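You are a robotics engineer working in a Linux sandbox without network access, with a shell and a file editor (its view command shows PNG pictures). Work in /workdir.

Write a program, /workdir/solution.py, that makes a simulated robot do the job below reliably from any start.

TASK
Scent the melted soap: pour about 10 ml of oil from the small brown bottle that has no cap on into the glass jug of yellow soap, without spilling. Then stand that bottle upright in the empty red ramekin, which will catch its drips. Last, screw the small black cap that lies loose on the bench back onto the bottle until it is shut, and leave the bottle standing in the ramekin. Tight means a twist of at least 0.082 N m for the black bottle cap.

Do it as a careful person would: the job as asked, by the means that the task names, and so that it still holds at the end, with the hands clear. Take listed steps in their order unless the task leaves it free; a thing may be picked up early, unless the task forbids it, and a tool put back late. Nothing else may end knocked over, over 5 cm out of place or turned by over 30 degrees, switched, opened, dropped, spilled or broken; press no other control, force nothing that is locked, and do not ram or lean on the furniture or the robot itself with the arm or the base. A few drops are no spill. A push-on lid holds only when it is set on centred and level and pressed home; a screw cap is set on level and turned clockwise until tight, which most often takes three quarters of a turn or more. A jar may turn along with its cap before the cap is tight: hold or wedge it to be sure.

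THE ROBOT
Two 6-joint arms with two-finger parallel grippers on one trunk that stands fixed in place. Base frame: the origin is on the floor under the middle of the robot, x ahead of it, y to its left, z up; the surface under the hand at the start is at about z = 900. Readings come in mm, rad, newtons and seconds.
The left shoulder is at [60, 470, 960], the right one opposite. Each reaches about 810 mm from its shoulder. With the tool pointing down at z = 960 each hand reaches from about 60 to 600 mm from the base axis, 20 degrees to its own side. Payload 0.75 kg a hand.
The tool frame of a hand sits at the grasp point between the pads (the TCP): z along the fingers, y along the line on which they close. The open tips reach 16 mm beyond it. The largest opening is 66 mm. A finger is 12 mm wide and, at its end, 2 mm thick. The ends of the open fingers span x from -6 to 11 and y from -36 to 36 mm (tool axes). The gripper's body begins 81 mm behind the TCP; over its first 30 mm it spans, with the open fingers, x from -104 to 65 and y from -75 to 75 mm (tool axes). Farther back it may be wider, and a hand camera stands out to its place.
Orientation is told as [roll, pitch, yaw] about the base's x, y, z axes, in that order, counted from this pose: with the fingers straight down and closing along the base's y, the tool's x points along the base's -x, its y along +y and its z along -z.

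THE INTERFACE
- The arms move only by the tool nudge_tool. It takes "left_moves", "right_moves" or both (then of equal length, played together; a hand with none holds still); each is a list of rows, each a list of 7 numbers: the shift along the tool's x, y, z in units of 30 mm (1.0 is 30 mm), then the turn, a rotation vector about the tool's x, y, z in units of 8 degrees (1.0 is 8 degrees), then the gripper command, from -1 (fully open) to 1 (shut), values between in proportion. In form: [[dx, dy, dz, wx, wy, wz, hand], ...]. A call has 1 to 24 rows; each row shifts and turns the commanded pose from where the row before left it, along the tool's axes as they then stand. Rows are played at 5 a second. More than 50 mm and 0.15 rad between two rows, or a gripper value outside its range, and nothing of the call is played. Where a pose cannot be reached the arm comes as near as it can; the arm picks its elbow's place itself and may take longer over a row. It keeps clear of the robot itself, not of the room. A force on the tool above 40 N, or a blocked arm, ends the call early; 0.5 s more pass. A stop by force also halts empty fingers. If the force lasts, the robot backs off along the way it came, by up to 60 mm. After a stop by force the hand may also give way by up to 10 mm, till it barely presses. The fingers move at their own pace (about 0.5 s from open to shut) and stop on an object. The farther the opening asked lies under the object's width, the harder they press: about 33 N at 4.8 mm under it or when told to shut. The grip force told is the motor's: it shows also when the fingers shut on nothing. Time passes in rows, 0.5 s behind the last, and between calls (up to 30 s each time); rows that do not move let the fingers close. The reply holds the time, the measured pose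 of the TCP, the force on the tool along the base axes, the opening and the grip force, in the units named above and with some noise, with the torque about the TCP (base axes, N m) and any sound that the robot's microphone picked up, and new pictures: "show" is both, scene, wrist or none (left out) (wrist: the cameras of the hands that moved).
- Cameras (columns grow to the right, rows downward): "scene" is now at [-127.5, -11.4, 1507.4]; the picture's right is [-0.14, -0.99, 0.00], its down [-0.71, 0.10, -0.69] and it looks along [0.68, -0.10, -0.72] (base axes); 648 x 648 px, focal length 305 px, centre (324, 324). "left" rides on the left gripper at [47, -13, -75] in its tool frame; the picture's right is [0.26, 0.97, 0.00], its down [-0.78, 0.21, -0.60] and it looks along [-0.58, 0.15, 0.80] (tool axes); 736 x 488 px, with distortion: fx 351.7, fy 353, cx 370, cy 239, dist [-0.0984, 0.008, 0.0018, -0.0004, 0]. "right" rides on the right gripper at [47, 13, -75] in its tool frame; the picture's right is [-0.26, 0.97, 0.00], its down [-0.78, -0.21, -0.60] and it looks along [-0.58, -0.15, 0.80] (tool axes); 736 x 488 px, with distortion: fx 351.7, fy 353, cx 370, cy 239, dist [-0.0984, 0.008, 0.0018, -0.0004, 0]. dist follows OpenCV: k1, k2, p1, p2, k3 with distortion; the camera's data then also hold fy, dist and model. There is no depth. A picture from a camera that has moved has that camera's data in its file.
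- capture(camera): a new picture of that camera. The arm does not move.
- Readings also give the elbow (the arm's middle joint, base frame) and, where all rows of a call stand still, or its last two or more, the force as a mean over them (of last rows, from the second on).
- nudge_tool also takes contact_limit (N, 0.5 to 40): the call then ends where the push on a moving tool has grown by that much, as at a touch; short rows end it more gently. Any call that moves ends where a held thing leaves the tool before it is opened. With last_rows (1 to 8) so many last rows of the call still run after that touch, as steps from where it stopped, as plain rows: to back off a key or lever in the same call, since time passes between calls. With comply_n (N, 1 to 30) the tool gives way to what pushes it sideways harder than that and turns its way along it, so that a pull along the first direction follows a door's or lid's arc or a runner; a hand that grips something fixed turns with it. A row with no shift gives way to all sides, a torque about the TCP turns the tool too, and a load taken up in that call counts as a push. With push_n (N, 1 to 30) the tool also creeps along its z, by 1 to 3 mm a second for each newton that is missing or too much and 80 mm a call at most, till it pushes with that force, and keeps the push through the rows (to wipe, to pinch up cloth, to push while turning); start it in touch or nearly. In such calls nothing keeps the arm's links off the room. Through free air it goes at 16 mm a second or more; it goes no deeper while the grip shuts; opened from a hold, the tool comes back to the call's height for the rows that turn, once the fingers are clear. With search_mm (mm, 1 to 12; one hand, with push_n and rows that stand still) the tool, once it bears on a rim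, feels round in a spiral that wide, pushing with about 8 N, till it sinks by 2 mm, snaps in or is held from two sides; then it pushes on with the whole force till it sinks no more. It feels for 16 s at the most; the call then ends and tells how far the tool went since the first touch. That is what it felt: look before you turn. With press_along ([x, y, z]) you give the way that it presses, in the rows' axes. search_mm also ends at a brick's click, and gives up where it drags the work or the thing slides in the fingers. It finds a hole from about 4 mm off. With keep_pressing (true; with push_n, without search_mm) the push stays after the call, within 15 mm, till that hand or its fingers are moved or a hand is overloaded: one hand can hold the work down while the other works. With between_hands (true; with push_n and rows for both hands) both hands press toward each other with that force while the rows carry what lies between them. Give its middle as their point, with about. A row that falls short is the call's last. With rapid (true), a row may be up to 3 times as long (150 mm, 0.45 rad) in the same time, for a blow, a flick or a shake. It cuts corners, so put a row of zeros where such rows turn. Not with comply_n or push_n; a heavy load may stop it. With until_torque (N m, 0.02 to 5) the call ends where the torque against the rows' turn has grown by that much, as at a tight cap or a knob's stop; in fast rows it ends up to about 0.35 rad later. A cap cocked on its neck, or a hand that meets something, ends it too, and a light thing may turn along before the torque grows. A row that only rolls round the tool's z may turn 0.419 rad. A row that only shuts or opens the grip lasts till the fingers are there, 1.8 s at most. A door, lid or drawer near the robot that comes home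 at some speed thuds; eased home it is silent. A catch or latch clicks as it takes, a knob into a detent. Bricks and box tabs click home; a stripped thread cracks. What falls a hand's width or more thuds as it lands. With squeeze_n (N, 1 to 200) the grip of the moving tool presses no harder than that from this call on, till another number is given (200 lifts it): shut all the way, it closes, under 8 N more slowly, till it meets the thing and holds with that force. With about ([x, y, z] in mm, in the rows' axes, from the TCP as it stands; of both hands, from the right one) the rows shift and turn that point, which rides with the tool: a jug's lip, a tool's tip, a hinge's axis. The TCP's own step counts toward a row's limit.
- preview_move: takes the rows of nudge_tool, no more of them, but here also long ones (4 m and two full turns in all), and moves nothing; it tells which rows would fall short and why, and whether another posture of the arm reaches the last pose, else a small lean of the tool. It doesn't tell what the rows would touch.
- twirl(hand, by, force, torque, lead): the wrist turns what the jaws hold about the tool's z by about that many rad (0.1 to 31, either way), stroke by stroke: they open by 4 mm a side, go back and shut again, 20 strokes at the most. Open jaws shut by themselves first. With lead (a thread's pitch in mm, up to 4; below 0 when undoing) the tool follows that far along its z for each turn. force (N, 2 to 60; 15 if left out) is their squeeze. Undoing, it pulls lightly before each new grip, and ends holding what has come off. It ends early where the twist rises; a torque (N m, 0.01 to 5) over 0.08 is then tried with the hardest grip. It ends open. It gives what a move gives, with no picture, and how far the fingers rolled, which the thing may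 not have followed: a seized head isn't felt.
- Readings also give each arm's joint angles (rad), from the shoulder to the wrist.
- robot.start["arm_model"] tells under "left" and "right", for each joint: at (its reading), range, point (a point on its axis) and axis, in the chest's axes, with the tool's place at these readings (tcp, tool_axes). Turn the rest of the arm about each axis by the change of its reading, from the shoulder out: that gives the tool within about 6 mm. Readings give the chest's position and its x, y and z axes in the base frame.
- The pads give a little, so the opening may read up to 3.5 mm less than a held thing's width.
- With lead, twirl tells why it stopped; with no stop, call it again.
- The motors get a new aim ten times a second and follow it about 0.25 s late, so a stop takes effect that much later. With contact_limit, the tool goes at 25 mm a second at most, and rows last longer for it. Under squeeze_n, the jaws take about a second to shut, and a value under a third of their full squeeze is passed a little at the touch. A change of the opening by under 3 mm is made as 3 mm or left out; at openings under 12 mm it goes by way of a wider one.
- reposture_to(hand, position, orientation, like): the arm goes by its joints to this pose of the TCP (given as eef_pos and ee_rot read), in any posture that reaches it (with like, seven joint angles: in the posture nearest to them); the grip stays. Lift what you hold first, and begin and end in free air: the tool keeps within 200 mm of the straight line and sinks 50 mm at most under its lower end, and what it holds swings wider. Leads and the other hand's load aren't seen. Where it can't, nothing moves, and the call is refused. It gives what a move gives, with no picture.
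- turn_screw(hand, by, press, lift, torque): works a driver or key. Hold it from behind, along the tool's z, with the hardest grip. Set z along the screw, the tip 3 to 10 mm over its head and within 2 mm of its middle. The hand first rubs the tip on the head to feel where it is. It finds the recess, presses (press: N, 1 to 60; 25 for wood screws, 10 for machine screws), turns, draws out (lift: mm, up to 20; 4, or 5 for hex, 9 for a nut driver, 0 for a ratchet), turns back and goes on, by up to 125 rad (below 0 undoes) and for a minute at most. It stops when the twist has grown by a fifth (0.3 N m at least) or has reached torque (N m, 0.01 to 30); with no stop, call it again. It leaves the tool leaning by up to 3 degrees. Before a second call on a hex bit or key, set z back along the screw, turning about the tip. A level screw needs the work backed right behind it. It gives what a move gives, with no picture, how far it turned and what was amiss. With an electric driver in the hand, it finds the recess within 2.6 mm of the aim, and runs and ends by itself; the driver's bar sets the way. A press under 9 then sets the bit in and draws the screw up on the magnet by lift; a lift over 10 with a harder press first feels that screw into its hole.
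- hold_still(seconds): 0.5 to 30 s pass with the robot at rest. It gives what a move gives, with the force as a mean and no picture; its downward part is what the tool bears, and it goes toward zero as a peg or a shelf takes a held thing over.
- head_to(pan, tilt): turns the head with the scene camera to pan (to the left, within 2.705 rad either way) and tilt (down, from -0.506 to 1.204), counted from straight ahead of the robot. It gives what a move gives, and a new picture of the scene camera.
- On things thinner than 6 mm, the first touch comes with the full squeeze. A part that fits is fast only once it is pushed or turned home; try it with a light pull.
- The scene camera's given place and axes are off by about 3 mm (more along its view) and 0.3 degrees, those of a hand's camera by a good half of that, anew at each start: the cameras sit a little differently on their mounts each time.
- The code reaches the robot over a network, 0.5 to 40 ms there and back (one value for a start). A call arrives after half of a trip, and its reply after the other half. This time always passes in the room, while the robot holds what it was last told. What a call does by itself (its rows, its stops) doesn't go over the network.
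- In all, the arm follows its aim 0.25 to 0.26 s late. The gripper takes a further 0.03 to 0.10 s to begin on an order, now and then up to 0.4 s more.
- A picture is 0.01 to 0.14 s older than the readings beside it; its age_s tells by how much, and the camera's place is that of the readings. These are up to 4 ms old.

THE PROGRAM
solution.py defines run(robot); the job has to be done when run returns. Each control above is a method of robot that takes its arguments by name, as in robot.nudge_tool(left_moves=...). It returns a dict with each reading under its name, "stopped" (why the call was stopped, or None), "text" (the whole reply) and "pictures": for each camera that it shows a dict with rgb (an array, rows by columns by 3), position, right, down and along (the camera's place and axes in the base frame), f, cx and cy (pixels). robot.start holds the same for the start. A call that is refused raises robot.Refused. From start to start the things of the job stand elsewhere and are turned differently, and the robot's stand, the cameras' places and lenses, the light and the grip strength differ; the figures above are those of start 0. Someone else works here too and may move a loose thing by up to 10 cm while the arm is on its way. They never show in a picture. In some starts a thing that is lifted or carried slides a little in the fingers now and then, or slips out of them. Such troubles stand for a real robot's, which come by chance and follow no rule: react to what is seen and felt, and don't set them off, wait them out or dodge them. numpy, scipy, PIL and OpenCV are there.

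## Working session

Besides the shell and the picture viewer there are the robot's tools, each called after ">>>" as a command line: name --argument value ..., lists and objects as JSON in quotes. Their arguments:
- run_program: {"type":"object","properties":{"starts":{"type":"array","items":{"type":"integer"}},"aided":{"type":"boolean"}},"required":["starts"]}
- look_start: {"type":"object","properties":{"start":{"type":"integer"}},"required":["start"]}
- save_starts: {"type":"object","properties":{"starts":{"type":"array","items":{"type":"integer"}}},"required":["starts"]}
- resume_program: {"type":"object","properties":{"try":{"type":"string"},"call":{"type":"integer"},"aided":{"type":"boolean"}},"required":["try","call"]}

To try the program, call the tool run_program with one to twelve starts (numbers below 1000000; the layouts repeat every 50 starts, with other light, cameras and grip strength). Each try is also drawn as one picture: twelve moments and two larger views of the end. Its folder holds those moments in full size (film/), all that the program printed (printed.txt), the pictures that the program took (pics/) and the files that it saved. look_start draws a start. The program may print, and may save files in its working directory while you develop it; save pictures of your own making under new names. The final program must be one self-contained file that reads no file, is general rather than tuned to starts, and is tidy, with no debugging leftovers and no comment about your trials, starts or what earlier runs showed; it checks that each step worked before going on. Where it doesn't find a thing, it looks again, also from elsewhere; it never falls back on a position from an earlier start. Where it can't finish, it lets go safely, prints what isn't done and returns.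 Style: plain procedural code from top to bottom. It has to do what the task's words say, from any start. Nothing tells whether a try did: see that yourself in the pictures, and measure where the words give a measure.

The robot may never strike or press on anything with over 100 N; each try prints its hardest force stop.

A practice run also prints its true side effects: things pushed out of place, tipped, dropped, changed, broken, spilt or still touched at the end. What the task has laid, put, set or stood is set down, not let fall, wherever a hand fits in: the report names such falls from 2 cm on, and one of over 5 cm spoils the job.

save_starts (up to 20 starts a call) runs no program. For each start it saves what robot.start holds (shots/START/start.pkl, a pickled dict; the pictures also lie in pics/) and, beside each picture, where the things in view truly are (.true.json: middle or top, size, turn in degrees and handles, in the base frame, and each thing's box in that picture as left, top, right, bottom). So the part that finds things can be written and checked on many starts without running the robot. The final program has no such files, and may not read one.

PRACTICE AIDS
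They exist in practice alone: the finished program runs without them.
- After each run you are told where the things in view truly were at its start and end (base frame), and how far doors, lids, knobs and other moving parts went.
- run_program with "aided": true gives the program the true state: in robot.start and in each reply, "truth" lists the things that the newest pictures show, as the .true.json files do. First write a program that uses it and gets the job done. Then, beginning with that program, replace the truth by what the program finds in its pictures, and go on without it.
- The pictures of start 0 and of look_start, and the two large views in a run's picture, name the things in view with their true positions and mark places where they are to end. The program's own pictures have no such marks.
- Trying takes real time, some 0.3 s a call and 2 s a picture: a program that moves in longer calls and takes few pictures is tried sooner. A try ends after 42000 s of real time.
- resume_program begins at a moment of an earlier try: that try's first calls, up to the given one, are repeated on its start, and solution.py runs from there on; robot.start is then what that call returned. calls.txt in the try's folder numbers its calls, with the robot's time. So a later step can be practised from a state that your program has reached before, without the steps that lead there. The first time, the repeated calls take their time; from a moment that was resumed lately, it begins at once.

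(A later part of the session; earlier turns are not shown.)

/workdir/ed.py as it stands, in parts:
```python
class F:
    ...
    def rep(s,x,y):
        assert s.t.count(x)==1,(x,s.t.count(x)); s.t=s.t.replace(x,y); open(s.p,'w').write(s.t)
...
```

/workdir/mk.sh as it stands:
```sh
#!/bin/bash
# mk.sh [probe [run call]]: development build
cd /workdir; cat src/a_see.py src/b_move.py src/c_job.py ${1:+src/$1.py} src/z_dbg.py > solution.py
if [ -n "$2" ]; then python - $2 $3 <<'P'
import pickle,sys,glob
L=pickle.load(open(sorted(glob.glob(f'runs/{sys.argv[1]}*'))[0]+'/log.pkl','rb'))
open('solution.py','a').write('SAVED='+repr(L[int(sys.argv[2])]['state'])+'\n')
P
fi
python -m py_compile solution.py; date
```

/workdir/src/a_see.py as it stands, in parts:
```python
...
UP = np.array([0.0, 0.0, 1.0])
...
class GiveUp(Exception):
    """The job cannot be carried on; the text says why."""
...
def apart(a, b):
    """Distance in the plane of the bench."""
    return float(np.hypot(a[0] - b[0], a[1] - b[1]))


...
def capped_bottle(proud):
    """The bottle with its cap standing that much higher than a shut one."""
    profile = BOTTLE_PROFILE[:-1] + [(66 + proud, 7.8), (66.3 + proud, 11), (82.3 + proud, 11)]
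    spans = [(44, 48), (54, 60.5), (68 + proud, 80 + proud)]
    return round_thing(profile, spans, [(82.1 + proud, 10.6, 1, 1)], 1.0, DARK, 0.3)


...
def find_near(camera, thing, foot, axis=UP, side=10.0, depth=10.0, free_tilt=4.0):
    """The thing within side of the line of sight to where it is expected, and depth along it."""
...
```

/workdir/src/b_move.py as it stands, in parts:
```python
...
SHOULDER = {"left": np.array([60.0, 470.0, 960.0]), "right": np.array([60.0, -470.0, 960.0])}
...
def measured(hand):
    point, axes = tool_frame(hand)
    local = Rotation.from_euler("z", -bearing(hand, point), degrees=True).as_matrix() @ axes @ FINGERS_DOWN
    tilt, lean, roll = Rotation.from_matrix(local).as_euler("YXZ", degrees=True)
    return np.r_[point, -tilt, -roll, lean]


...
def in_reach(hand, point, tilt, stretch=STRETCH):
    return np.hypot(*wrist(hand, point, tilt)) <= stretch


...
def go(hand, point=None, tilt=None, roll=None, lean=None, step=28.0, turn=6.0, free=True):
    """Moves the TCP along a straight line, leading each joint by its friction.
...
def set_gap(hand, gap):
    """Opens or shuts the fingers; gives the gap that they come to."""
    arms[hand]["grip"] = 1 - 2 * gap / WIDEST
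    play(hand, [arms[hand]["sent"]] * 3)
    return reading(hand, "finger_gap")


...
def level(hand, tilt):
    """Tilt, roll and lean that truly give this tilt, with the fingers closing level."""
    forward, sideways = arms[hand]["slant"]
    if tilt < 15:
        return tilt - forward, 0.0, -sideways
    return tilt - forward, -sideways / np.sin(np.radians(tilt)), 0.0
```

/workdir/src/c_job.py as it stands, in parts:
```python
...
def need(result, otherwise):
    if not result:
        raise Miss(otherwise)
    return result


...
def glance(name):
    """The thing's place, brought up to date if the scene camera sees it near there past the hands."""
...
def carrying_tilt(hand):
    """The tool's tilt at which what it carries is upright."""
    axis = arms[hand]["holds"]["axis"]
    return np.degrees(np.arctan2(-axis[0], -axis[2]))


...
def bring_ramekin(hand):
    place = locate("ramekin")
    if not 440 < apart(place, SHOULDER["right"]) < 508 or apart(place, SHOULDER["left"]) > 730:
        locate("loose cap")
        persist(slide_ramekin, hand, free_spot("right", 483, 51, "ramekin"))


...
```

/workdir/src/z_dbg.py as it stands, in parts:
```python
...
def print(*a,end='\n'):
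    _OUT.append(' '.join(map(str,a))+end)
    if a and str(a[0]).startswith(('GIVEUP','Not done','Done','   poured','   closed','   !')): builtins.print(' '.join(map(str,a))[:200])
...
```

```bash
cd /workdir && cp -r src src_037 && cat ed.py && python - <<'E'
from ed import F
c=F('c_job')
c.rep('''raise GiveUp("the " + name + " is nowhere to be seen")''','''raise GiveUp("the " + name + " is not seen standing anywhere on the bench")''')
c.rep('''    zone = (below["blocked"] > 0) & (camera["blocked"] == 0)
''','''    zone = (below["blocked"] > 0) & (camera["blocked"] == 0)
    need(zone.any(), "the bottle's mouth is hidden")
''')
c.rep('''    if not in_reach(hand, glance("ramekin") + 110 * UP, carrying_tilt(hand)) or apart(measured(hand), SHOULDER[hand]) < 300:
''','''    parked = apart(measured(hand), SHOULDER[hand]) < 300
    if not in_reach(hand, glance("ramekin") + 110 * UP, carrying_tilt(hand)) or parked:
''')
c.rep('''    back, rise = -np.sin(np.radians(tilt)) * out, np.cos(np.radians(tilt))
    set_gap(hand, 46)
    go(hand, foot + 70 * (back + rise * UP) + 70 * UP - 30 * out, max(tilt, 10), 0, 0)
    go(hand, foot + 65 * (back + rise * UP) + 10 * UP - 10 * out, *level(hand, tilt))
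''','''    back, up = -np.sin(np.radians(tilt)) * out, np.cos(np.radians(tilt))
    set_gap(hand, 46)
    go(hand, foot + 70 * (back + up * UP) + 70 * UP - 30 * out, max(tilt, 10), 0, 0)
    go(hand, foot + 65 * (back + up * UP) + 10 * UP - 10 * out, *level(hand, tilt))
''')
c.rep('''        go(hand, seen["foot"] + (10 + distance * rise) * seen["axis"] + distance * back, *level(hand, tilt), step=side + 2)
''','''        point = seen["foot"] + (10 + distance * up) * seen["axis"] + distance * back
        go(hand, point, *level(hand, tilt), step=side + 2)
''')
c.rep('''    shares = [find_near(camera, capped_bottle(proud), bottle["foot"], bottle["axis"], 6, 6)["share"] for proud in heights]
''','''    shares = [find_near(camera, capped_bottle(proud), bottle["foot"], bottle["axis"], 6, 6)["share"]
              for proud in heights]
''')
c.rep('''def bring_ramekin(hand):
''','''def bring_ramekin(hand):
    """Slides the ramekin to where both hands can work on the bottle, unless it stands there."""
''')
c.rep('''def let_go():
''','''# ---------------------------------------------------------------- the job

def let_go():
''')
E
cat > fin.sh <<'E'
#!/bin/bash
# final build: the sources without their development lines
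cd /workdir; cat src/a_see.py src/b_move.py src/c_job.py | grep -vE "^\s*(print\('   |T\(\)|keep\()" > ${1:-solution.py}
python -m py_compile ${1:-solution.py}; python -m pyflakes ${1:-solution.py} 2>/dev/null; awk 'length>120{print FILENAME": "FNR" long"}' ${1:-solution.py}; wc -l ${1:-solution.py}; grep -n "print(" ${1:-solution.py}
E
chmod +x fin.sh; ./fin.sh final_try.py; ./mk.sh; cat sum.sh; cat o.sh
```

```text
class F:
    def __init__(s,p): s.p='/workdir/src/'+p+'.py'; s.t=open(s.p).read()
    def rep(s,x,y):
        assert s.t.count(x)==1,(x,s.t.count(x)); s.t=s.t.replace(x,y); open(s.p,'w').write(s.t)
    def fn(s,name,y):
        import re
        i=s.t.index('def '+name+'('); m=re.search(r'\n\n\n|\Z',s.t[i:]); s.t=s.t[:i]+y.strip('\n')+('\n' if i+m.start()==len(s.t) else '')+s.t[i+m.start():]; open(s.p,'w').write(s.t)
1212 final_try.py
1188:        print("The hands are not clear:", trouble)
1209:        print("Done: the soap is scented and the shut bottle stands in the ramekin.")
1212:        print("Not done: " + "; ".join(to_do) + ". Reason: " + str(trouble))
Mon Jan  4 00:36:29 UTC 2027
#!/bin/bash
# sum.sh RUN: one line of the cap stage per start
for d in runs/$1_*; do s=${d#runs/}; echo ${s#*start}: $(./o.sh $s 'sunk|firm' | sed 's/ sunk wiggled .* \(.*\)\]/w\1/; s/ sunk//; s/firm/f/; s/\.0 / /' | tr '\n' ';'); done
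#!/bin/bash
# o.sh run_start [grep]
grep -v stir /workdir/runs/$1/out.txt | grep -E "${2:-.}" | cut -c1-190 | sed 's/oil bottle/bot/; s/bottle cap/cap/; s/  */ /g'
```

>>> run_program --starts '[10,17,18,19,20,21,22,23,24,25,26,38]' --aided true

```text
start 10: the program ran to its end; ended at 35 s after 26 calls; force stops 0; side effects: lemongrass oil tipped; spilled 11 ml or g; something was spilt; picture: runs/038_start10/film.png
truly, at the start (base frame, mm): lemongrass oil bottle middle [405.0, -33.0, 939.0], turned -107.0 degrees; glass measuring jug middle [635.0, -48.0, 954.0], turned 109.0 degrees; ramekin middle [357.0, 90.0, 923.0], turned 34.0 degrees; microwave time dial middle [592.0, 641.0, 1046.0], turned to 0.0 degrees (shut 0.0, open 330.0); soap mould middle [589.0, -432.0, 914.0], turned -87.0 degrees; kitchen scale middle [602.0, 405.0, 909.0], turned -87.0 degrees; microwave start button middle [603.0, 620.0, 946.0], slid to -0.0 (shut 0.0, open 2.0); soap mould middle [582.0, -307.0, 914.0], turned -87.0 degrees; microwave stop button middle [600.0, 664.0, 946.0], slid to -0.0 (shut 0.0, open 2.0); black bottle cap middle [520.0, -165.0, 908.0], turned -87.0 degrees
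truly, at the end (base frame, mm): lemongrass oil bottle middle [392.0, -124.0, 916.0], turned 45.0 degrees; glass measuring jug middle [635.0, -48.0, 954.0], turned 109.0 degrees; ramekin middle [357.0, 90.0, 923.0], turned 34.0 degrees; microwave time dial middle [592.0, 641.0, 1046.0], turned to 0.0 degrees (shut 0.0, open 330.0); soap mould middle [589.0, -432.0, 914.0], turned -87.0 degrees; kitchen scale middle [602.0, 405.0, 909.0], turned -87.0 degrees; microwave start button middle [603.0, 620.0, 946.0], slid to -0.0 (shut 0.0, open 2.0); soap mould middle [582.0, -307.0, 914.0], turned -87.0 degrees; microwave stop button middle [600.0, 664.0, 946.0], slid to -0.0 (shut 0.0, open 2.0); black bottle cap middle [520.0, -165.0, 908.0], turned -87.0 degrees
truly, parts that move: microwave time dial turns from 0 (shut) to 330 (open) degrees: 0 at the start, 0 to 0 on the way, 0 at the end; microwave start button slides from 0 (shut) to 2 (open) mm: -0 at the start, -0 to -0 on the way, -0 at the end; microwave stop button slides from 0 (shut) to 2 (open) mm: -0 at the start, -0 to -0 on the way, -0 at the end
   !16 ['stopped in row 5 (right hand): the held thing left the tool; the commanded pose is now the measured one']
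   !miss pour stopped in row 5 (right hand): the held thing left the tool; the commanded pose is now the measured one
Not done: pouring the oil; standing the bottle in the ramekin; screwing the cap on; leaving the ramekin in its place with the bottle upright. Reason: the open bottle is not seen standing anywhere on t

start 17: the program ran to its end; ended at 366 s after 327 calls; force stops 0; side effects: none; picture: runs/038_start17/film.png
truly, at the start (base frame, mm): lemongrass oil bottle middle [494.0, -130.0, 939.0], turned 61.0 degrees; glass measuring jug middle [672.0, -104.0, 954.0], turned 100.0 degrees; ramekin middle [463.0, 198.0, 923.0], turned -156.0 degrees; soap mould middle [564.0, -475.0, 914.0], turned -96.0 degrees; soap mould middle [578.0, -351.0, 914.0], turned -96.0 degrees; black bottle cap middle [540.0, -201.0, 908.0], turned -96.0 degrees; soap mould middle [664.0, -486.0, 914.0], turned -96.0 degrees
truly, at the end (base frame, mm): lemongrass oil bottle middle [392.0, 152.0, 947.0], turned 94.0 degrees; glass measuring jug middle [672.0, -104.0, 954.0], turned 100.0 degrees; ramekin middle [392.0, 149.0, 923.0], turned -146.0 degrees; soap mould middle [564.0, -475.0, 914.0], turned -96.0 degrees; black bottle cap middle [392.0, 152.0, 982.0], turned 64.0 degrees; soap mould middle [578.0, -351.0, 914.0], turned -96.0 degrees; soap mould middle [664.0, -486.0, 914.0], turned -96.0 degrees
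truly, parts that move: spray button slides from 0 (shut) to 6 (open) mm: -0 at the start, -0 to -0 on the way, -0 at the end; kitchen scale tare button slides from 0 (shut) to 2 (open) mm: -0 at the start, -0 to -0 on the way, -0 at the end
   poured 82.5 7 91.1 70.0 oil bottle@81 [ 659.  -48. 1068.] y-13 t92 z1049
   !miss slide_ramekin the ramekin was lost from sight
   closed 0.0 true [  0.    1.  -12.3] t2/2 dyaw-30
Done: the soap is scented and the shut bottle stands in the ramekin.

start 18: the program ran to its end; ended at 309 s after 276 calls; force stops 0; side effects: none; picture: runs/038_start18/film.png
truly, at the start (base frame, mm): lemongrass oil bottle middle [534.0, -79.0, 939.0], turned 61.0 degrees; glass measuring jug middle [662.0, -220.0, 954.0], turned 100.0 degrees; ramekin middle [439.0, -32.0, 923.0], turned 22.0 degrees; black bottle cap middle [530.0, -317.0, 908.0], turned -97.0 degrees; microwave time dial middle [734.0, 467.0, 1046.0], turned to 0.0 degrees (shut 0.0, open 330.0)
truly, at the end (base frame, mm): lemongrass oil bottle middle [430.0, -32.0, 947.0], turned 94.0 degrees; glass measuring jug middle [662.0, -220.0, 954.0], turned 100.0 degrees; ramekin middle [435.0, -32.0, 923.0], turned 31.0 degrees; soap mould middle [568.0, -467.0, 914.0], turned -97.0 degrees; soap mould middle [554.0, -591.0, 914.0], turned -97.0 degrees; soap mould middle [667.0, -479.0, 914.0], turned -97.0 degrees; soap mould middle [653.0, -603.0, 914.0], turned -97.0 degrees; microwave time dial middle [734.0, 467.0, 1046.0], turned to 0.0 degrees (shut 0.0, open 330.0)
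truly, parts that move: microwave time dial turns from 0 (shut) to 330 (open) degrees: 0 at the start, 0 to 0 on the way, 0 at the end; kitchen scale tare button slides from 0 (shut) to 2 (open) mm: -0 at the start, -0 to -0 on the way, -0 at the end; spray button slides from 0 (shut) to 6 (open) mm: -0 at the start, -0 to -0 on the way, -0 at the end
   poured 81.0 7 90.2 60.0 oil bottle@80 [ 666. -165. 1066.] y-25 t92 z1044
   closed 0.0 true [ -1.    3.  -13.3] t4/4 dyaw-12
Done: the soap is scented and the shut bottle stands in the ramekin.

start 19: the program ran to its end; ended at 412 s after 382 calls; force stops 0; side effects: none; picture: runs/038_start19/film.png
truly, at the start (base frame, mm): lemongrass oil bottle middle [439.0, 11.0, 939.0], turned 12.0 degrees; glass measuring jug middle [645.0, -120.0, 954.0], turned 102.0 degrees; ramekin middle [472.0, 171.0, 923.0], turned -89.0 degrees; soap mould middle [552.0, -495.0, 914.0], turned -94.0 degrees; soap mould middle [561.0, -370.0, 914.0], turned -94.0 degrees; black bottle cap middle [516.0, -222.0, 908.0], turned -94.0 degrees; microwave time dial middle [687.0, 569.0, 1046.0], turned to 0.0 degrees (shut 0.0, open 330.0); soap mould middle [651.0, -502.0, 914.0], turned -94.0 degrees; soap mould middle [661.0, -378.0, 914.0], turned -94.0 degrees
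truly, at the end (base frame, mm): lemongrass oil bottle middle [467.0, 176.0, 947.0], turned 52.0 degrees; glass measuring jug middle [645.0, -120.0, 954.0], turned 102.0 degrees; ramekin middle [467.0, 171.0, 923.0], turned -76.0 degrees; soap mould middle [552.0, -495.0, 914.0], turned -94.0 degrees; soap mould middle [561.0, -370.0, 914.0], turned -94.0 degrees; black bottle cap middle [467.0, 176.0, 982.0], turned 104.0 degrees; microwave time dial middle [687.0, 569.0, 1046.0], turned to 0.0 degrees (shut 0.0, open 330.0); soap mould middle [651.0, -502.0, 914.0], turned -94.0 degrees; soap mould middle [661.0, -378.0, 914.0], turned -94.0 degrees
truly, parts that move: microwave time dial turns from 0 (shut) to 330 (open) degrees: 0 at the start, 0 to 0 on the way, 0 at the end; kitchen scale tare button slides from 0 (shut) to 2 (open) mm: -0 at the start, -0 to -0 on the way, -0 at the end; spray button slides from 0 (shut) to 6 (open) mm: -0 at the start, -0 to -0 on the way, -0 at the end; microwave start button slides from 0 (shut) to 2 (open) mm: -0 at the start, -0 to -0 on the way, -0 at the end
   poured 84.0 7 92.8 60.0 oil bottle@85 [ 637.  -60. 1064.] y-10 t91 z1045
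   !miss stand_bottle the bottle slid in the fingers
   closed -1.0 true [  0.    1.  -13.3] t1/1 dyaw52
Done: the soap is scented and the shut bottle stands in the ramekin.

start 20: the program ran to its end; ended at 363 s after 320 calls; force stops 0; side effects: none; picture: runs/038_start20/film.png
truly, at the start (base frame, mm): lemongrass oil bottle middle [344.0, -92.0, 939.0], turned -106.0 degrees; glass measuring jug middle [642.0, -72.0, 954.0], turned 105.0 degrees; ramekin middle [392.0, 130.0, 923.0], turned 97.0 degrees; kitchen scale tare button middle [554.0, 329.0, 919.0], slid to -0.0 (shut 0.0, open 2.0); black bottle cap middle [519.0, -180.0, 908.0], turned -91.0 degrees; microwave time dial middle [649.0, 619.0, 1046.0], turned to 0.0 degrees (shut 0.0, open 330.0); kitchen scale middle [641.0, 382.0, 909.0], turned -91.0 degrees; soap mould middle [570.0, -326.0, 914.0], turned -91.0 degrees; microwave start button middle [658.0, 596.0, 946.0], slid to -0.0 (shut 0.0, open 2.0); microwave stop button middle [659.0, 640.0, 946.0], slid to -0.0 (shut 0.0, open 2.0)
truly, at the end (base frame, mm): lemongrass oil bottle middle [388.0, 142.0, 947.0], turned -56.0 degrees; glass measuring jug middle [642.0, -72.0, 954.0], turned 105.0 degrees; ramekin middle [389.0, 132.0, 923.0], turned 107.0 degrees; soap mould middle [568.0, -451.0, 914.0], turned -91.0 degrees; black bottle cap middle [388.0, 142.0, 982.0], turned 76.0 degrees; soap mould middle [570.0, -326.0, 914.0], turned -91.0 degrees; microwave time dial middle [649.0, 619.0, 1046.0], turned to 0.0 degrees (shut 0.0, open 330.0); kitchen scale middle [641.0, 382.0, 909.0], turned -91.0 degrees; microwave start button middle [658.0, 596.0, 946.0], slid to -0.0 (shut 0.0, open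 2.0); soap mould middle [668.0, -454.0, 914.0], turned -91.0 degrees; microwave stop button middle [659.0, 640.0, 946.0], slid to -0.0 (shut 0.0, open 2.0)
truly, parts that move: kitchen scale tare button slides from 0 (shut) to 2 (open) mm: -0 at the start, -0 to -0 on the way, -0 at the end; microwave time dial turns from 0 (shut) to 330 (open) degrees: 0 at the start, 0 to 0 on the way, 0 at the end; microwave start button slides from 0 (shut) to 2 (open) mm: -0 at the start, -0 to -0 on the way, -0 at the end; microwave stop button slides from 0 (shut) to 2 (open) mm: -0 at the start, -0 to -0 on the way, -0 at the end; spray button slides from 0 (shut) to 6 (open) mm: -0 at the start, -0 to -0 on the way, -0 at the end
   poured 79.5 5 87.7 67.0 oil bottle@75 [ 630.  -13. 1065.] y171 t87 z1044
   closed 0.0 true [ -1.    3.  -13.3] t5/5 dyaw132
Done: the soap is scented and the shut bottle stands in the ramekin.

start 21: the program ran to its end; ended at 481 s after 437 calls; force stops 0; side effects: none; picture: runs/038_start21/film.png
truly, at the start (base frame, mm): lemongrass oil bottle middle [419.0, -185.0, 939.0], turned -74.0 degrees; glass measuring jug middle [691.0, -152.0, 954.0], turned 102.0 degrees; ramekin middle [433.0, 114.0, 923.0], turned -154.0 degrees; black bottle cap middle [561.0, -252.0, 908.0], turned -95.0 degrees
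truly, at the end (base frame, mm): lemongrass oil bottle middle [424.0, 122.0, 947.0], turned -33.0 degrees; glass measuring jug middle [691.0, -152.0, 954.0], turned 102.0 degrees; ramekin middle [432.0, 111.0, 923.0], turned -145.0 degrees; soap mould middle [593.0, -526.0, 914.0], turned -95.0 degrees; soap mould middle [603.0, -401.0, 914.0], turned -95.0 degrees; black bottle cap middle [424.0, 122.0, 982.0], turned 57.0 degrees
truly, parts that move: kitchen scale tare button slides from 0 (shut) to 2 (open) mm: -0 at the start, -0 to -0 on the way, -0 at the end; spray button slides from 0 (shut) to 6 (open) mm: -0 at the start, -0 to -0 on the way, -0 at the end; on key of the thermometer slides from 0 (shut) to 2 (open) mm: -0 at the start, -0 to -0 on the way, -0 at the end
   !18 ['stopped in row 6 (right hand): the held thing left the tool; the commanded pose is now the measured one']
   !miss pour stopped in row 6 (right hand): the held thing left the tool; the commanded pose is now the measured one
   poured 82.5 7 91.5 69.0 oil bottle@110 [ 683.  -89. 1065.] y162 t91 z1042
   !miss stand_bottle the bottle slid in the fingers
   !174 ['stopped in row 4 (right hand): the held thing left the tool; the commanded pose is now the measured one']
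   !miss stand_bottle stopped in row 4 (right hand): the held thing left the tool; the commanded pose is now the measured one
   closed -1.0 true [ -1.    0.  -12.3] t1/1 dyaw89
Done: the soap is scented and the shut bottle stands in the ramekin.

start 22: the program ran to its end; ended at 355 s after 323 calls; force stops 0; side effects: none; picture: runs/038_start22/film.png
truly, at the start (base frame, mm): lemongrass oil bottle middle [484.0, -61.0, 939.0], turned 77.0 degrees; glass measuring jug middle [663.0, -94.0, 954.0], turned 103.0 degrees; ramekin middle [538.0, 135.0, 923.0], turned 16.0 degrees; soap mould middle [571.0, -470.0, 914.0], turned -94.0 degrees; soap mould middle [580.0, -345.0, 914.0], turned -94.0 degrees; microwave time dial middle [703.0, 595.0, 1046.0], turned to 0.0 degrees (shut 0.0, open 330.0); black bottle cap middle [535.0, -197.0, 908.0], turned -94.0 degrees; soap mould middle [671.0, -477.0, 914.0], turned -94.0 degrees
truly, at the end (base frame, mm): lemongrass oil bottle middle [536.0, 137.0, 947.0], turned 107.0 degrees; glass measuring jug middle [663.0, -94.0, 954.0], turned 103.0 degrees; ramekin middle [538.0, 134.0, 923.0], turned 25.0 degrees; soap mould middle [571.0, -470.0, 914.0], turned -94.0 degrees; soap mould middle [580.0, -345.0, 914.0], turned -94.0 degrees; microwave time dial middle [703.0, 595.0, 1046.0], turned to 0.0 degrees (shut 0.0, open 330.0); black bottle cap middle [536.0, 137.0, 982.0], turned 81.0 degrees; soap mould middle [671.0, -477.0, 914.0], turned -94.0 degrees
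truly, parts that move: microwave time dial turns from 0 (shut) to 330 (open) degrees: 0 at the start, 0 to 0 on the way, 0 at the end; kitchen scale tare button slides from 0 (shut) to 2 (open) mm: -0 at the start, -0 to -0 on the way, -0 at the end; spray button slides from 0 (shut) to 6 (open) mm: -0 at the start, -0 to -0 on the way, -0 at the end; on key of the thermometer slides from 0 (shut) to 2 (open) mm: -0 at the start, -0 to -0 on the way, -0 at the end
   poured 82.5 7 91.1 71.0 oil bottle@83 [ 656.  -29. 1062.] y-14 t91 z1044
   closed 0.0 true [ -1.    3.  -13.3] t4/4 dyaw-26
Done: the soap is scented and the shut bottle stands in the ramekin.

start 23: the program ran to its end; ended at 459 s after 404 calls; force stops 0; side effects: none; picture: runs/038_start23/film.png
truly, at the start (base frame, mm): lemongrass oil bottle middle [377.0, 21.0, 939.0], turned -133.0 degrees; glass measuring jug middle [664.0, -99.0, 954.0], turned 101.0 degrees; ramekin middle [565.0, 135.0, 923.0], turned 166.0 degrees; soap mould middle [565.0, -473.0, 914.0], turned -95.0 degrees; soap mould middle [576.0, -348.0, 914.0], turned -95.0 degrees; kitchen scale tare button middle [603.0, 307.0, 919.0], slid to -0.0 (shut 0.0, open 2.0); black bottle cap middle [534.0, -199.0, 908.0], turned -95.0 degrees; soap mould middle [665.0, -482.0, 914.0], turned -95.0 degrees; microwave time dial middle [717.0, 589.0, 1046.0], turned to 0.0 degrees (shut 0.0, open 330.0)
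truly, at the end (base frame, mm): lemongrass oil bottle middle [558.0, 129.0, 947.0], turned -109.0 degrees; glass measuring jug middle [664.0, -99.0, 954.0], turned 101.0 degrees; ramekin middle [562.0, 133.0, 923.0], turned 169.0 degrees; soap mould middle [565.0, -473.0, 914.0], turned -95.0 degrees; soap mould middle [576.0, -348.0, 914.0], turned -95.0 degrees; soap mould middle [665.0, -482.0, 914.0], turned -95.0 degrees; microwave time dial middle [717.0, 589.0, 1046.0], turned to 0.0 degrees (shut 0.0, open 330.0)
truly, parts that move: kitchen scale tare button slides from 0 (shut) to 2 (open) mm: -0 at the start, -0 to -0 on the way, -0 at the end; microwave time dial turns from 0 (shut) to 330 (open) degrees: 0 at the start, 0 to 0 on the way, 0 at the end; spray button slides from 0 (shut) to 6 (open) mm: -0 at the start, -0 to -0 on the way, -0 at the end; microwave start button slides from 0 (shut) to 2 (open) mm: -0 at the start, -0 to -0 on the way, -0 at the end
   poured 81.0 6 89.7 69.0 oil bottle@78 [ 656.  -44. 1066.] y170 t91 z1043
   !miss fetch_cap the fingers did not shut on it
   !miss cap_bottle the cap's opening is not seen over the neck
   closed 0.0 true [ -2.    3.  -12.3] t5/5 dyaw-133
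Done: the soap is scented and the shut bottle stands in the ramekin.

start 24: the program ran to its end; ended at 320 s after 283 calls; force stops 0; side effects: none; picture: runs/038_start24/film.png
truly, at the start (base frame, mm): lemongrass oil bottle middle [402.0, -120.0, 939.0], turned -82.0 degrees; glass measuring jug middle [677.0, -189.0, 954.0], turned 102.0 degrees; ramekin middle [462.0, -24.0, 923.0], turned 145.0 degrees; black bottle cap middle [548.0, -290.0, 908.0], turned -95.0 degrees; microwave time dial middle [728.0, 500.0, 1046.0], turned to 0.0 degrees (shut 0.0, open 330.0)
truly, at the end (base frame, mm): lemongrass oil bottle middle [461.0, -26.0, 947.0], turned -85.0 degrees; glass measuring jug middle [677.0, -189.0, 954.0], turned 102.0 degrees; ramekin middle [461.0, -33.0, 923.0], turned 149.0 degrees; soap mould middle [590.0, -439.0, 914.0], turned -95.0 degrees; soap mould middle [580.0, -563.0, 914.0], turned -95.0 degrees; microwave time dial middle [728.0, 500.0, 1046.0], turned to 0.0 degrees (shut 0.0, open 330.0)
truly, parts that move: microwave time dial turns from 0 (shut) to 330 (open) degrees: 0 at the start, 0 to 0 on the way, 0 at the end; kitchen scale tare button slides from 0 (shut) to 2 (open) mm: -0 at the start, -0 to -0 on the way, -0 at the end; spray button slides from 0 (shut) to 6 (open) mm: -0 at the start, -0 to -0 on the way, -0 at the end
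   poured 82.5 6 91.6 59.0 oil bottle@83 [ 674. -126. 1066.] y154 t90 z1050
   closed -1.0 true [  0.    0.  -12.3] t1/1 dyaw154
Done: the soap is scented and the shut bottle stands in the ramekin.

start 25: the program ran to its end; ended at 237 s after 195 calls; force stops 0; side effects: ramekin was pushed out of place; picture: runs/038_start25/film.png
truly, at the start (base frame, mm): lemongrass oil bottle middle [457.0, -192.0, 939.0], turned -100.0 degrees; glass measuring jug middle [677.0, -133.0, 954.0], turned 106.0 degrees; ramekin middle [463.0, 121.0, 923.0], turned 82.0 degrees; microwave time dial middle [681.0, 557.0, 1046.0], turned to 0.0 degrees (shut 0.0, open 330.0); black bottle cap middle [554.0, -242.0, 908.0], turned -91.0 degrees; microwave start button middle [689.0, 535.0, 946.0], slid to -0.0 (shut 0.0, open 2.0)
truly, at the end (base frame, mm): lemongrass oil bottle middle [367.0, -94.0, 947.0], turned -93.0 degrees; glass measuring jug middle [677.0, -133.0, 954.0], turned 106.0 degrees; ramekin middle [366.0, -101.0, 923.0], turned 56.0 degrees; black bottle cap middle [456.0, -250.0, 908.0], turned -87.0 degrees; soap mould middle [605.0, -513.0, 914.0], turned -91.0 degrees; soap mould middle [607.0, -388.0, 914.0], turned -91.0 degrees; microwave time dial middle [681.0, 557.0, 1046.0], turned to 0.0 degrees (shut 0.0, open 330.0); microwave start button middle [689.0, 535.0, 946.0], slid to -0.0 (shut 0.0, open 2.0)
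truly, parts that move: microwave time dial turns from 0 (shut) to 330 (open) degrees: 0 at the start, 0 to 0 on the way, 0 at the end; microwave start button slides from 0 (shut) to 2 (open) mm: -0 at the start, -0 to -0 on the way, -0 at the end; spray button slides from 0 (shut) to 6 (open) mm: -0 at the start, -0 to -0 on the way, -0 at the end; kitchen scale tare button slides from 0 (shut) to 2 (open) mm: -0 at the start, -0 to -0 on the way, -0 at the end
   poured 79.5 5 88.9 67.0 oil bottle@77 [ 674.  -78. 1062.] y166 t89 z1041
   !miss cap_bottle the bottle was lost from sight
   !miss cap_bottle the bottle was lost from sight
   !miss cap_bottle the bottle was lost from sight
   !miss cap_bottle the bottle was lost from sight
Not done: screwing the cap on; leaving the ramekin in its place with the bottle upright. Reason: the bottle was lost from sight

start 26: the program ran to its end; ended at 362 s after 322 calls; force stops 0; side effects: none; picture: runs/038_start26/film.png
truly, at the start (base frame, mm): lemongrass oil bottle middle [341.0, -118.0, 939.0], turned -96.0 degrees; glass measuring jug middle [645.0, -163.0, 954.0], turned 108.0 degrees; ramekin middle [452.0, 118.0, 923.0], turned 69.0 degrees; microwave time dial middle [614.0, 527.0, 1046.0], turned to 0.0 degrees (shut 0.0, open 330.0); microwave start button middle [624.0, 505.0, 946.0], slid to -0.0 (shut 0.0, open 2.0); microwave stop button middle [623.0, 549.0, 946.0], slid to -0.0 (shut 0.0, open 2.0); black bottle cap middle [529.0, -278.0, 908.0], turned -88.0 degrees; kitchen scale middle [620.0, 290.0, 909.0], turned -88.0 degrees
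truly, at the end (base frame, mm): lemongrass oil bottle middle [505.0, 150.0, 947.0], turned -74.0 degrees; glass measuring jug middle [645.0, -163.0, 954.0], turned 108.0 degrees; ramekin middle [506.0, 142.0, 923.0], turned 63.0 degrees; microwave time dial middle [614.0, 527.0, 1046.0], turned to 0.0 degrees (shut 0.0, open 330.0); soap mould middle [589.0, -421.0, 914.0], turned -88.0 degrees; soap mould middle [593.0, -546.0, 914.0], turned -88.0 degrees; microwave start button middle [624.0, 505.0, 946.0], slid to -0.0 (shut 0.0, open 2.0); microwave stop button middle [623.0, 549.0, 946.0], slid to -0.0 (shut 0.0, open 2.0); black bottle cap middle [505.0, 150.0, 982.0], turned 105.0 degrees; kitchen scale middle [620.0, 290.0, 909.0], turned -88.0 degrees
truly, parts that move: microwave time dial turns from 0 (shut) to 330 (open) degrees: 0 at the start, 0 to 0 on the way, 0 at the end; microwave start button slides from 0 (shut) to 2 (open) mm: -0 at the start, -0 to -0 on the way, -0 at the end; microwave stop button slides from 0 (shut) to 2 (open) mm: -0 at the start, -0 to -0 on the way, -0 at the end; spray button slides from 0 (shut) to 6 (open) mm: -0 at the start, -0 to -0 on the way, -0 at the end; kitchen scale tare button slides from 0 (shut) to 2 (open) mm: -0 at the start, -0 to -0 on the way, -0 at the end; on key of the thermometer slides from 0 (shut) to 2 (open) mm: -0 at the start, -0 to -0 on the way, -0 at the end
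   poured 81.0 6 89.9 59.0 oil bottle@81 [ 646. -102. 1066.] y154 t87 z1044
   !miss slide_ramekin the ramekin was lost from sight
   closed -1.0 true [ -1.    1.  -13.3] t1/1 dyaw179
Done: the soap is scented and the shut bottle stands in the ramekin.

start 38: the program ran to its end; ended at 353 s after 313 calls; force stops 0; side effects: none; picture: runs/038_start38/film.png
truly, at the start (base frame, mm): lemongrass oil bottle middle [508.0, 106.0, 939.0], turned -108.0 degrees; glass measuring jug middle [711.0, 125.0, 954.0], turned 113.0 degrees; ramekin middle [447.0, 300.0, 923.0], turned -30.0 degrees; kitchen scale tare button middle [567.0, 510.0, 919.0], slid to -0.0 (shut 0.0, open 2.0); kitchen scale middle [646.0, 574.0, 909.0], turned -83.0 degrees
truly, at the end (base frame, mm): lemongrass oil bottle middle [447.0, 298.0, 947.0], turned -96.0 degrees; glass measuring jug middle [711.0, 125.0, 954.0], turned 113.0 degrees; ramekin middle [448.0, 301.0, 923.0], turned -22.0 degrees; black bottle cap middle [447.0, 298.0, 982.0], turned 89.0 degrees; kitchen scale middle [646.0, 574.0, 909.0], turned -83.0 degrees
truly, parts that move: kitchen scale tare button slides from 0 (shut) to 2 (open) mm: -0 at the start, -0 to -0 on the way, -0 at the end; spray button slides from 0 (shut) to 6 (open) mm: -0 at the start, -0 to -0 on the way, -0 at the end; on key of the thermometer slides from 0 (shut) to 2 (open) mm: -0 at the start, -0 to -0 on the way, -0 at the end
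   poured 84.0 7 92.7 71.0 oil bottle@86 [ 702.  102. 1068.] y20 t91 z1044
   closed -1.0 true [ -1.    4.  -12.3] t7/7 dyaw-176
Done: the soap is scented and the shut bottle stands in the ramekin.
```

```bash
cd /workdir && cat sl.py; cat lg.py; ./o.sh 038_start10 | head -30; python sl.py 038_start10 10 18; echo; ./o.sh 038_start21 | head -24;  python sl.py 038_start21 10 20; python sl.py 038_start21 166 176
```

```text
# sl.py run a b [hand]: clock, pose, gap, grip force, force
from off import *
run,a,b=sys.argv[1],int(sys.argv[2]),int(sys.argv[3]); h='left' if sys.argv[4:]==['l'] else 'right'
d,L=log(run)
for n in range(a,min(b+1,len(L))):
    e=L[n]; r=e['r']
    if h+'_eef_pos' not in r: print(n,e['name'][:3],*[f[0][:10]+' '+say(f[4]) for f in e.get('fits',[])[-1:]]); continue
    state['readings']=r; rows=e['kw'].get(h+'_moves'); m=measured(h)
    t=[t for t in r.get('truth',[]) if ('oil bottle' in t['name'] or 'cap' in t['name']) and t['centre'][0]<800 and apart(t['centre'],m)<90]
    print(n,len(rows) if rows else e['name'][:4],round(r['clock'],1),' '.join('%.1f'%x for x in m),f"s{np.hypot(*wrist(h,m,m[3])):.0f} g{r[h+'_finger_gap']}/{r[h+'_grip_force']:.0f} F{np.round(r[h+'_force']).astype(int).tolist()} tw{twist(h):.2f}".replace(', ',','),*[f"{x['name'][-3:]}:{x['centre'][0]:.0f},{x['centre'][1]:.0f},{x['foot_top_z'][0]:.0f}t{x['tilt']}" for x in t])
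# lg.py run from to [hands]
from off import *
d,L=log(sys.argv[1]); a,b=int(sys.argv[2]),int(sys.argv[3]); hs=sys.argv[4] if len(sys.argv)>4 else 'r'; every=sys.argv[5] if len(sys.argv)>5 else ''
for n in range(a,min(b+1,len(L))):
    e=L[n]; r=e['r']; o=f'{n} '
    if e['name']=='nudge_tool':
        k=[k for k in e['kw'] if 'moves' in k][0]; rows=np.array(e['kw'][k]); o+=k[0]+' '
        if every and abs(rows[:,5].sum()*8-15)<1: continue
    else: o+=e['name'][:3]+' '
    if 'left_eef_pos' in r and e['name']!='capture':
        state['readings']=r
        for h in ('left','right'):
            if h[0] in hs: m=measured(h); o+=f"{h[0]}:{' '.join('%.1f'%x for x in m)} g{reading(h,'finger_gap'):.0f} tw{twist(h):.2f} Fz{reading(h,'force')[2]:.0f} | "
    if e['name']=='capture':
      for t in r.get('truth',[]):
        for key in('oil bottle','ramekin','bottle cap'):
            if key in t['name'] and t['centre'][0]<800: o+=f"{key[-3:]} {t['centre'][0]:.0f},{t['centre'][1]:.0f},{t['foot_top_z'][0]:.0f} y{t['yaw']:.0f} t{t['tilt']}; "
    for f in e.get('fits',[]): o+=f[0][:10]+' '+say(f[4])
    print(o)
 scene#0 CAP 1.00 [ 532. -167.2]
 scene#0 RAMEKIN 0.88 [367.8 89.6]
 scene#0 JUG 0.82 [641.7 -30.2]
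 scene#0 BOTTLE 1.00 [414.3 -33.5]
 fit#4 BOTTLE sc=0.93 sh=0.95 foot=[407.7 -38. 885.5] d=[ -6.6 -4.4 -14.5] ax=[-1.3 2.6]
 scene#5 BOTTLE 1.00 [414.4 -33.5]
 fit#7 BOTTLE sc=0.96 sh=0.94 foot=[408. -33.6 887.3] d=[0.3 4.3 1.7] ax=[-1.3 2.9]
 fit#9 BOTTLE sc=0.98 sh=0.95 foot=[408.1 -32.9 889.2] d=[0.1 0.8 1.9] ax=[-0.7 3.6]
 fit#11 BOTTLE sc=0.70 sh=0.94 foot=[408.7 -32.8 890.4] d=[0.6 0. 1.2] ax=[-0.3 3.9]
 fit#14 BOTTLE sc=0.80 sh=0.97 foot=[406.1 -33.3 899.4] d=[-1.5 0. -0. ] ax=[0.9 5.4]
 !16 ['stopped in row 5 (right hand): the held thing left the tool; the commanded pose is now the measured one']
 !miss pour stopped in row 5 (right hand): the held thing left the tool; the commanded pose is now the measured one
 scene#21 JUG 0.82 [641.9 -31.3]
 scene#21 BOTTLE 0.57 [ 412.8 -136.4]
 scene#22 BOTTLE 0.57 [ 412.4 -136.5]
 scene#23 BOTTLE 0.56 [ 405.4 -138.6]
 scene#24 BOTTLE 0.56 [ 414.3 -134. ]
 scene#25 BOTTLE 0.56 [ 413.4 -136. ]
Not done: pouring the oil; standing the bottle in the ramekin; screwing the cap on; leaving the ramekin in its place with the bottle upright. Reason: the open bottle is not seen standing any
10 3 13.1 405.7 -31.2 932.7 45.2 -4.3 -0.3 s432 g66.0/0 F[-11,-15,-1] tw0.04 tle:405,-33,900t0
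11 cap BOTTLE sc=0.70 sh=0.94 foot=[408.7 -32.8 890.4] ax=[-0.3  3.9]
12 3 14.7 405.3 -31.2 932.6 44.9 -4.1 -0.2 s433 g31.7/33 F[-11,-14,-1] tw0.04 tle:404,-32,900t0
13 4 16.0 405.1 -31.4 941.8 44.4 -3.8 -0.3 s436 g31.7/33 F[-1,0,-12] tw0.06 tle:403,-32,909t1
14 cap BOTTLE sc=0.80 sh=0.97 foot=[406.1 -33.3 899.4] ax=[0.9 5.4]
15 6 17.8 392.6 -46.7 972.1 44.8 -4.2 -0.1 s426 g31.7/33 F[12,15,-3] tw0.04 tle:390,-47,940t0
16 6 19.8 365.4 -81.8 1057.5 44.7 -4.3 -0.3 s427 g0.0/25 F[3,4,5] tw-0.08 tle:392,-124,892t91
17 hold 20.8 365.4 -81.8 1057.5 44.7 -4.3 -0.3 s427 g0.0/24 F[4,5,5] tw-0.06 tle:392,-124,892t91
18 2 21.7 365.8 -81.6 1057.9 44.9 -4.4 -0.4 s427 g0.0/24 F[5,5,1] tw-0.03 tle:392,-124,892t91

 scene#2 CAP 1.00 [ 559.9 -255.7]
 scene#2 RAMEKIN 0.88 [434.3 110.9]
 scene#2 JUG 0.81 [ 685.2 -134.9]
 scene#2 BOTTLE 1.00 [ 417.6 -187.7]
 fit#6 BOTTLE sc=0.98 sh=0.98 foot=[ 421.3 -187. 897. ] d=[ 3.8 0.8 -3. ] ax=[0.5 0.1]
 scene#7 BOTTLE 1.00 [ 417.7 -187.8]
 fit#9 BOTTLE sc=0.99 sh=0.92 foot=[ 423.1 -188.9 897.7] d=[ 1.8 -1.9 0.7] ax=[0.6 0.4]
 fit#11 BOTTLE sc=0.97 sh=0.89 foot=[ 423.9 -189.8 898.2] d=[ 0.8 -1. 0.5] ax=[1. 0.6]
 fit#14 BOTTLE sc=0.71 sh=0.93 foot=[ 424.1 -189.9 898.4] d=[ 0.2 -0. 0.2] ax=[0.9 0.6]
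 fit#17 BOTTLE sc=0.84 sh=0.98 foot=[ 423.5 -191.9 905.9] d=[-1. 0.9 0.4] ax=[1.8 1.5]
 !18 ['stopped in row 6 (right hand): the held thing left the tool; the commanded pose is now the measured one']
 !miss pour stopped in row 6 (right hand): the held thing left the tool; the commanded pose is now the measured one
 scene#28 JUG 0.81 [ 685.3 -134.7]
 scene#28 BOTTLE 1.00 [ 403.6 -200.9]
 fit#32 BOTTLE sc=1.00 sh=0.99 foot=[ 406.3 -199.6 897. ] d=[-3.7 3.3 -1.3] ax=[1.3 0.5]
 scene#33 BOTTLE 1.00 [ 403.5 -200.8]
 fit#35 BOTTLE sc=0.99 sh=0.92 foot=[ 408.2 -202. 897.9] d=[ 1.9 -2.4 0.9] ax=[1.2 0.6]
 fit#37 BOTTLE sc=0.99 sh=0.93 foot=[ 409.2 -202.6 898.1] d=[ 1. -0.6 0.2] ax=[1.1 0.6]
 fit#40 BOTTLE sc=0.75 sh=0.93 foot=[ 409.6 -203. 898.4] d=[ 0.4 -0.5 0.3] ax=[1. 0.8]
 fit#43 BOTTLE sc=0.81 sh=0.94 foot=[ 408.8 -202.9 905.9] d=[-1.3 0.6 -0.2] ax=[2. 1.3]
 fit#46 BOTTLE sc=0.80 sh=0.96 foot=[ 350.3 -244.7 1024. ] d=[-0.2 0.3 -0.3] ax=[1.8 1.8]
 fit#49 BOTTLE sc=0.76 sh=0.93 foot=[ 693.4 -94.2 1035.5] d=[-0. 0.1 0.4] ax=[-17.3 -10.2]
 scene#51 JUG 0.50 [ 687.4 -134.9]
 fit#52 BOTTLE sc=0.88 sh=0.96 foot=[ 693.9 -68.5 1038. ] d=[-0.1 -0.1 0. ] ax=[ -5.9 -46.1]
10 4 14.9 405.4 -203.4 947.9 46.5 0.3 -0.1 s317 g66.0/0 F[-11,-10,2] tw-0.05 tle:419,-185,900t0
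11 cap BOTTLE sc=0.97 sh=0.89 foot=[ 423.9 -189.8  898.2] ax=[1.  0.6]
12 4 16.2 422.7 -190.0 944.8 46.4 0.3 0.1 s337 g66.0/0 F[-13,-8,-2] tw0.05 tle:419,-185,900t0
13 3 17.4 422.1 -192.1 942.3 45.9 0.2 0.2 s336 g66.0/0 F[-1,1,4] tw0.02 tle:419,-185,900t0
14 cap BOTTLE sc=0.71 sh=0.93 foot=[ 424.1 -189.9  898.4] ax=[0.9 0.6]
15 3 18.7 422.5 -192.9 942.1 45.8 0.2 0.3 s336 g30.8/32 F[-1,0,4] tw0.02 tle:419,-184,900t0
16 4 20.0 422.8 -194.7 949.5 45.3 0.3 -0.0 s339 g30.8/33 F[-1,1,-14] tw0.03 tle:419,-186,907t1
17 cap BOTTLE sc=0.84 sh=0.98 foot=[ 423.5 -191.9  905.9] ax=[1.8 1.5]
18 6 22.4 405.8 -205.3 982.0 45.8 0.5 0.2 s334 g15.0/32 F[5,4,3] tw-0.00 tle:404,-197,900t1
19 hold 23.4 405.8 -205.3 982.0 45.8 0.5 0.2 s334 g15.0/34 F[5,4,3] tw0.01 tle:404,-197,900t1
20 2 24.3 406.1 -206.7 981.8 45.6 0.6 0.2 s334 g15.0/33 F[13,8,1] tw-0.07 tle:404,-199,900t1
166 4 169.3 456.3 -173.5 941.3 45.5 0.0 0.1 s373 g66.0/0 F[-12,-9,2] tw-0.07 tle:452,-166,900t0
167 3 170.4 457.2 -172.5 942.8 45.8 0.2 0.2 s374 g66.0/0 F[-2,-1,-9] tw0.04 tle:452,-166,900t0
168 3 171.6 455.5 -171.3 941.9 45.7 0.1 0.3 s373 g66.0/0 F[15,9,-2] tw-0.01 tle:452,-166,900t0
169 cap BOTTLE sc=0.74 sh=0.93 foot=[ 456.9 -171.5  898.4] ax=[0.8 0.5]
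170 3 172.9 455.6 -171.4 941.9 45.7 0.1 0.2 s373 g30.4/34 F[13,8,0] tw-0.06 tle:450,-164,900t0
171 4 174.2 455.1 -171.8 949.9 45.1 0.2 0.1 s377 g30.4/33 F[0,-1,-11] tw-0.04 tle:450,-165,908t1
172 cap BOTTLE sc=0.87 sh=0.94 foot=[ 454.2 -170.6  906.6] ax=[1.8 1.3]
173 6 176.0 439.5 -182.0 981.6 45.3 0.5 -0.1 s372 g15.4/33 F[12,10,-3] tw0.06 tle:439,-173,900t0
174 6 177.8 409.2 -206.9 1048.9 45.1 0.2 -0.1 s375 g0.0/23 F[1,2,3] tw0.03 tle:426,-183,900t0
175 hold 178.8 409.3 -206.8 1049.0 45.2 0.2 -0.1 s374 g0.0/24 F[2,2,3] tw0.04 tle:426,-183,900t0
176 2 179.7 409.3 -207.0 1049.0 45.2 0.1 -0.1 s374 g0.0/24 F[1,-1,-3] tw0.02 tle:426,-183,900t0
```

```bash
cd /workdir && ./o.sh 038_start25 | tail -32; cat v.py; cat hv.py
```

```text
KEPT at 124
 scene#124 CAP 1.00 [ 564.7 -246.5]
 fit#128 CAP sc=0.99 sh=1.00 foot=[ 550. -244.1 899.3] d=[-6. 4.8 1.1] ax=[0.6 1.3]
 scene#129 CAP 0.95 [ 564.6 -246.5]
 fit#131 CAP sc=0.98 sh=1.00 foot=[ 550.6 -244.7 899.6] d=[ 0.6 -0.6 0.3] ax=[0.8 1.2]
 fit#133 CAP sc=1.00 sh=1.00 foot=[ 550.8 -244.6 899.8] d=[0.2 0.1 0.2] ax=[1.5 1.3]
 fit#135 CAP sc=0.98 sh=1.00 foot=[ 550.6 -244.6 899.8] d=[-0.2 -0. 0. ] ax=[2. 1.3]
 fit#138 CAP sc=0.91 sh=0.98 foot=[ 550.8 -244.5 911.9] d=[ 0.1 0.9 -0.6] ax=[1.9 0.9]
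 scene#152 RAMEKIN 0.89 [ 373.2 -103.8]
 scene#152 RAMEKIN 0.89 [ 373.2 -103.8]
 fit#156 BOTTLE_TOP sc=0.88 sh=0.89 foot=[ 354.7 -110. 899.4] d=[-12.6 16.9 -1.6] ax=[-7.2 -3.4]
 fit#158 BOTTLE_TOP sc=0.22 sh=0.09 foot=[ 336.7 -109.3 891.6] d=[-18. 0.7 -7.8] ax=[-4.3 -2. ]
 !miss cap_bottle the bottle was lost from sight
 scene#163 CAP 1.00 [ 465.2 -254.7]
 scene#163 RAMEKIN 0.89 [ 373.1 -104. ]
 scene#163 RAMEKIN 0.89 [ 373.1 -104. ]
 fit#167 BOTTLE_TOP sc=0.93 sh=0.89 foot=[ 355.2 -110.2 899.2] d=[-12.1 16.9 -1.7] ax=[-7.5 -2.8]
 fit#169 BOTTLE_TOP sc=0.20 sh=0.32 foot=[334.1 -98.4 883.8] d=[-21.1 11.8 -15.4] ax=[-5. -1.4]
 !miss cap_bottle the bottle was lost from sight
 scene#174 CAP 1.00 [ 465.2 -254.8]
 scene#174 RAMEKIN 0.89 [ 373.2 -103.9]
 scene#174 RAMEKIN 0.89 [ 373.2 -103.9]
 fit#178 BOTTLE_TOP sc=0.97 sh=0.70 foot=[ 354.4 -110.2 899.6] d=[-12.9 16.9 -1.4] ax=[-7.5 -2.6]
 fit#180 BOTTLE_TOP sc=0.34 sh=0.23 foot=[ 339.7 -103.2 891.5] d=[-14.7 6.9 -8.1] ax=[-10.9 -5.3]
 !miss cap_bottle the bottle was lost from sight
 scene#185 CAP 1.00 [ 465.2 -254.8]
 scene#185 RAMEKIN 0.88 [ 373.2 -103.8]
 scene#185 RAMEKIN 0.88 [ 373.2 -103.8]
 fit#189 BOTTLE_TOP sc=0.97 sh=0.78 foot=[ 354.6 -110.5 898.6] d=[-12.7 16.3 -2.3] ax=[-7.6 -2.9]
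 fit#191 BOTTLE_TOP sc=0.38 sh=0.35 foot=[ 352.5 -134.1 889.2] d=[ -2.1 -23.6 -9.5] ax=[-7.1 -2.3]
 !miss cap_bottle the bottle was lost from sight
Not done: screwing the cap on; leaving the ramekin in its place with the bottle upright. Reason: the bottle was lost from sight
# v.py cols scale w h gamma run:n ...   crops round the fit of call n
from off import *
cols,scale,w,h,g=int(sys.argv[1]),float(sys.argv[2]),int(sys.argv[3]),int(sys.argv[4]),float(sys.argv[5]); ims=[]
for a in sys.argv[6:]:
    run,ns=a.split(':')
    for n in map(int,ns.split(',')):
        d,L=log(run); cam=at(run,n); fits=[(globals()[f[0]],f[4]) for f in L[n].get('fits',[])]
        ims.append(draw(cam,fits,(w,h) if w else (0,0,cam['rgb'].shape[1],cam['rgb'].shape[0]),scale,g,f'{run}:{n}'))
sheet(ims,cols)
# hv.py cols run:n,n : hover pictures with the held bottle's and the opening's outlines
from off import *
ims=[]
for a in sys.argv[2:]:
    run,ns=a.split(':'); d,L=log(run)
    N=[n for n,e in enumerate(L) if any(f[0]=='CAP_OPENING' for f in e.get('fits',[]))]
    for i in map(int,ns.split(',')):
        n=N[i]; k=n
        while not ('left' in L[k]['cams'] and any(f[0]=='BOTTLE_TOP' for f in L[k].get('fits',[]))): k-=1
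        at(run,k); held=in_tool('left',[f for f in L[k]['fits'] if f[0]=='BOTTLE_TOP'][-1][4]); cam=at(run,n); b=in_base('left',held)
        tb,tc=truth(run,n,'lemongrass'),[t for t in L[n]['r']['truth'] if 'cap' in t['name'] and t['centre'][0]<800][0]
        ims.append(draw(cam,[(CAP_OPENING,L[n]['fits'][-1][4]),(BOTTLE_TOP,b)],(280,220,490,488),2,.5,f"{run[9:]}:{n} {np.array(tc['centre'])-tb['centre']}")[::1])
sheet(ims,int(sys.argv[1]))
```

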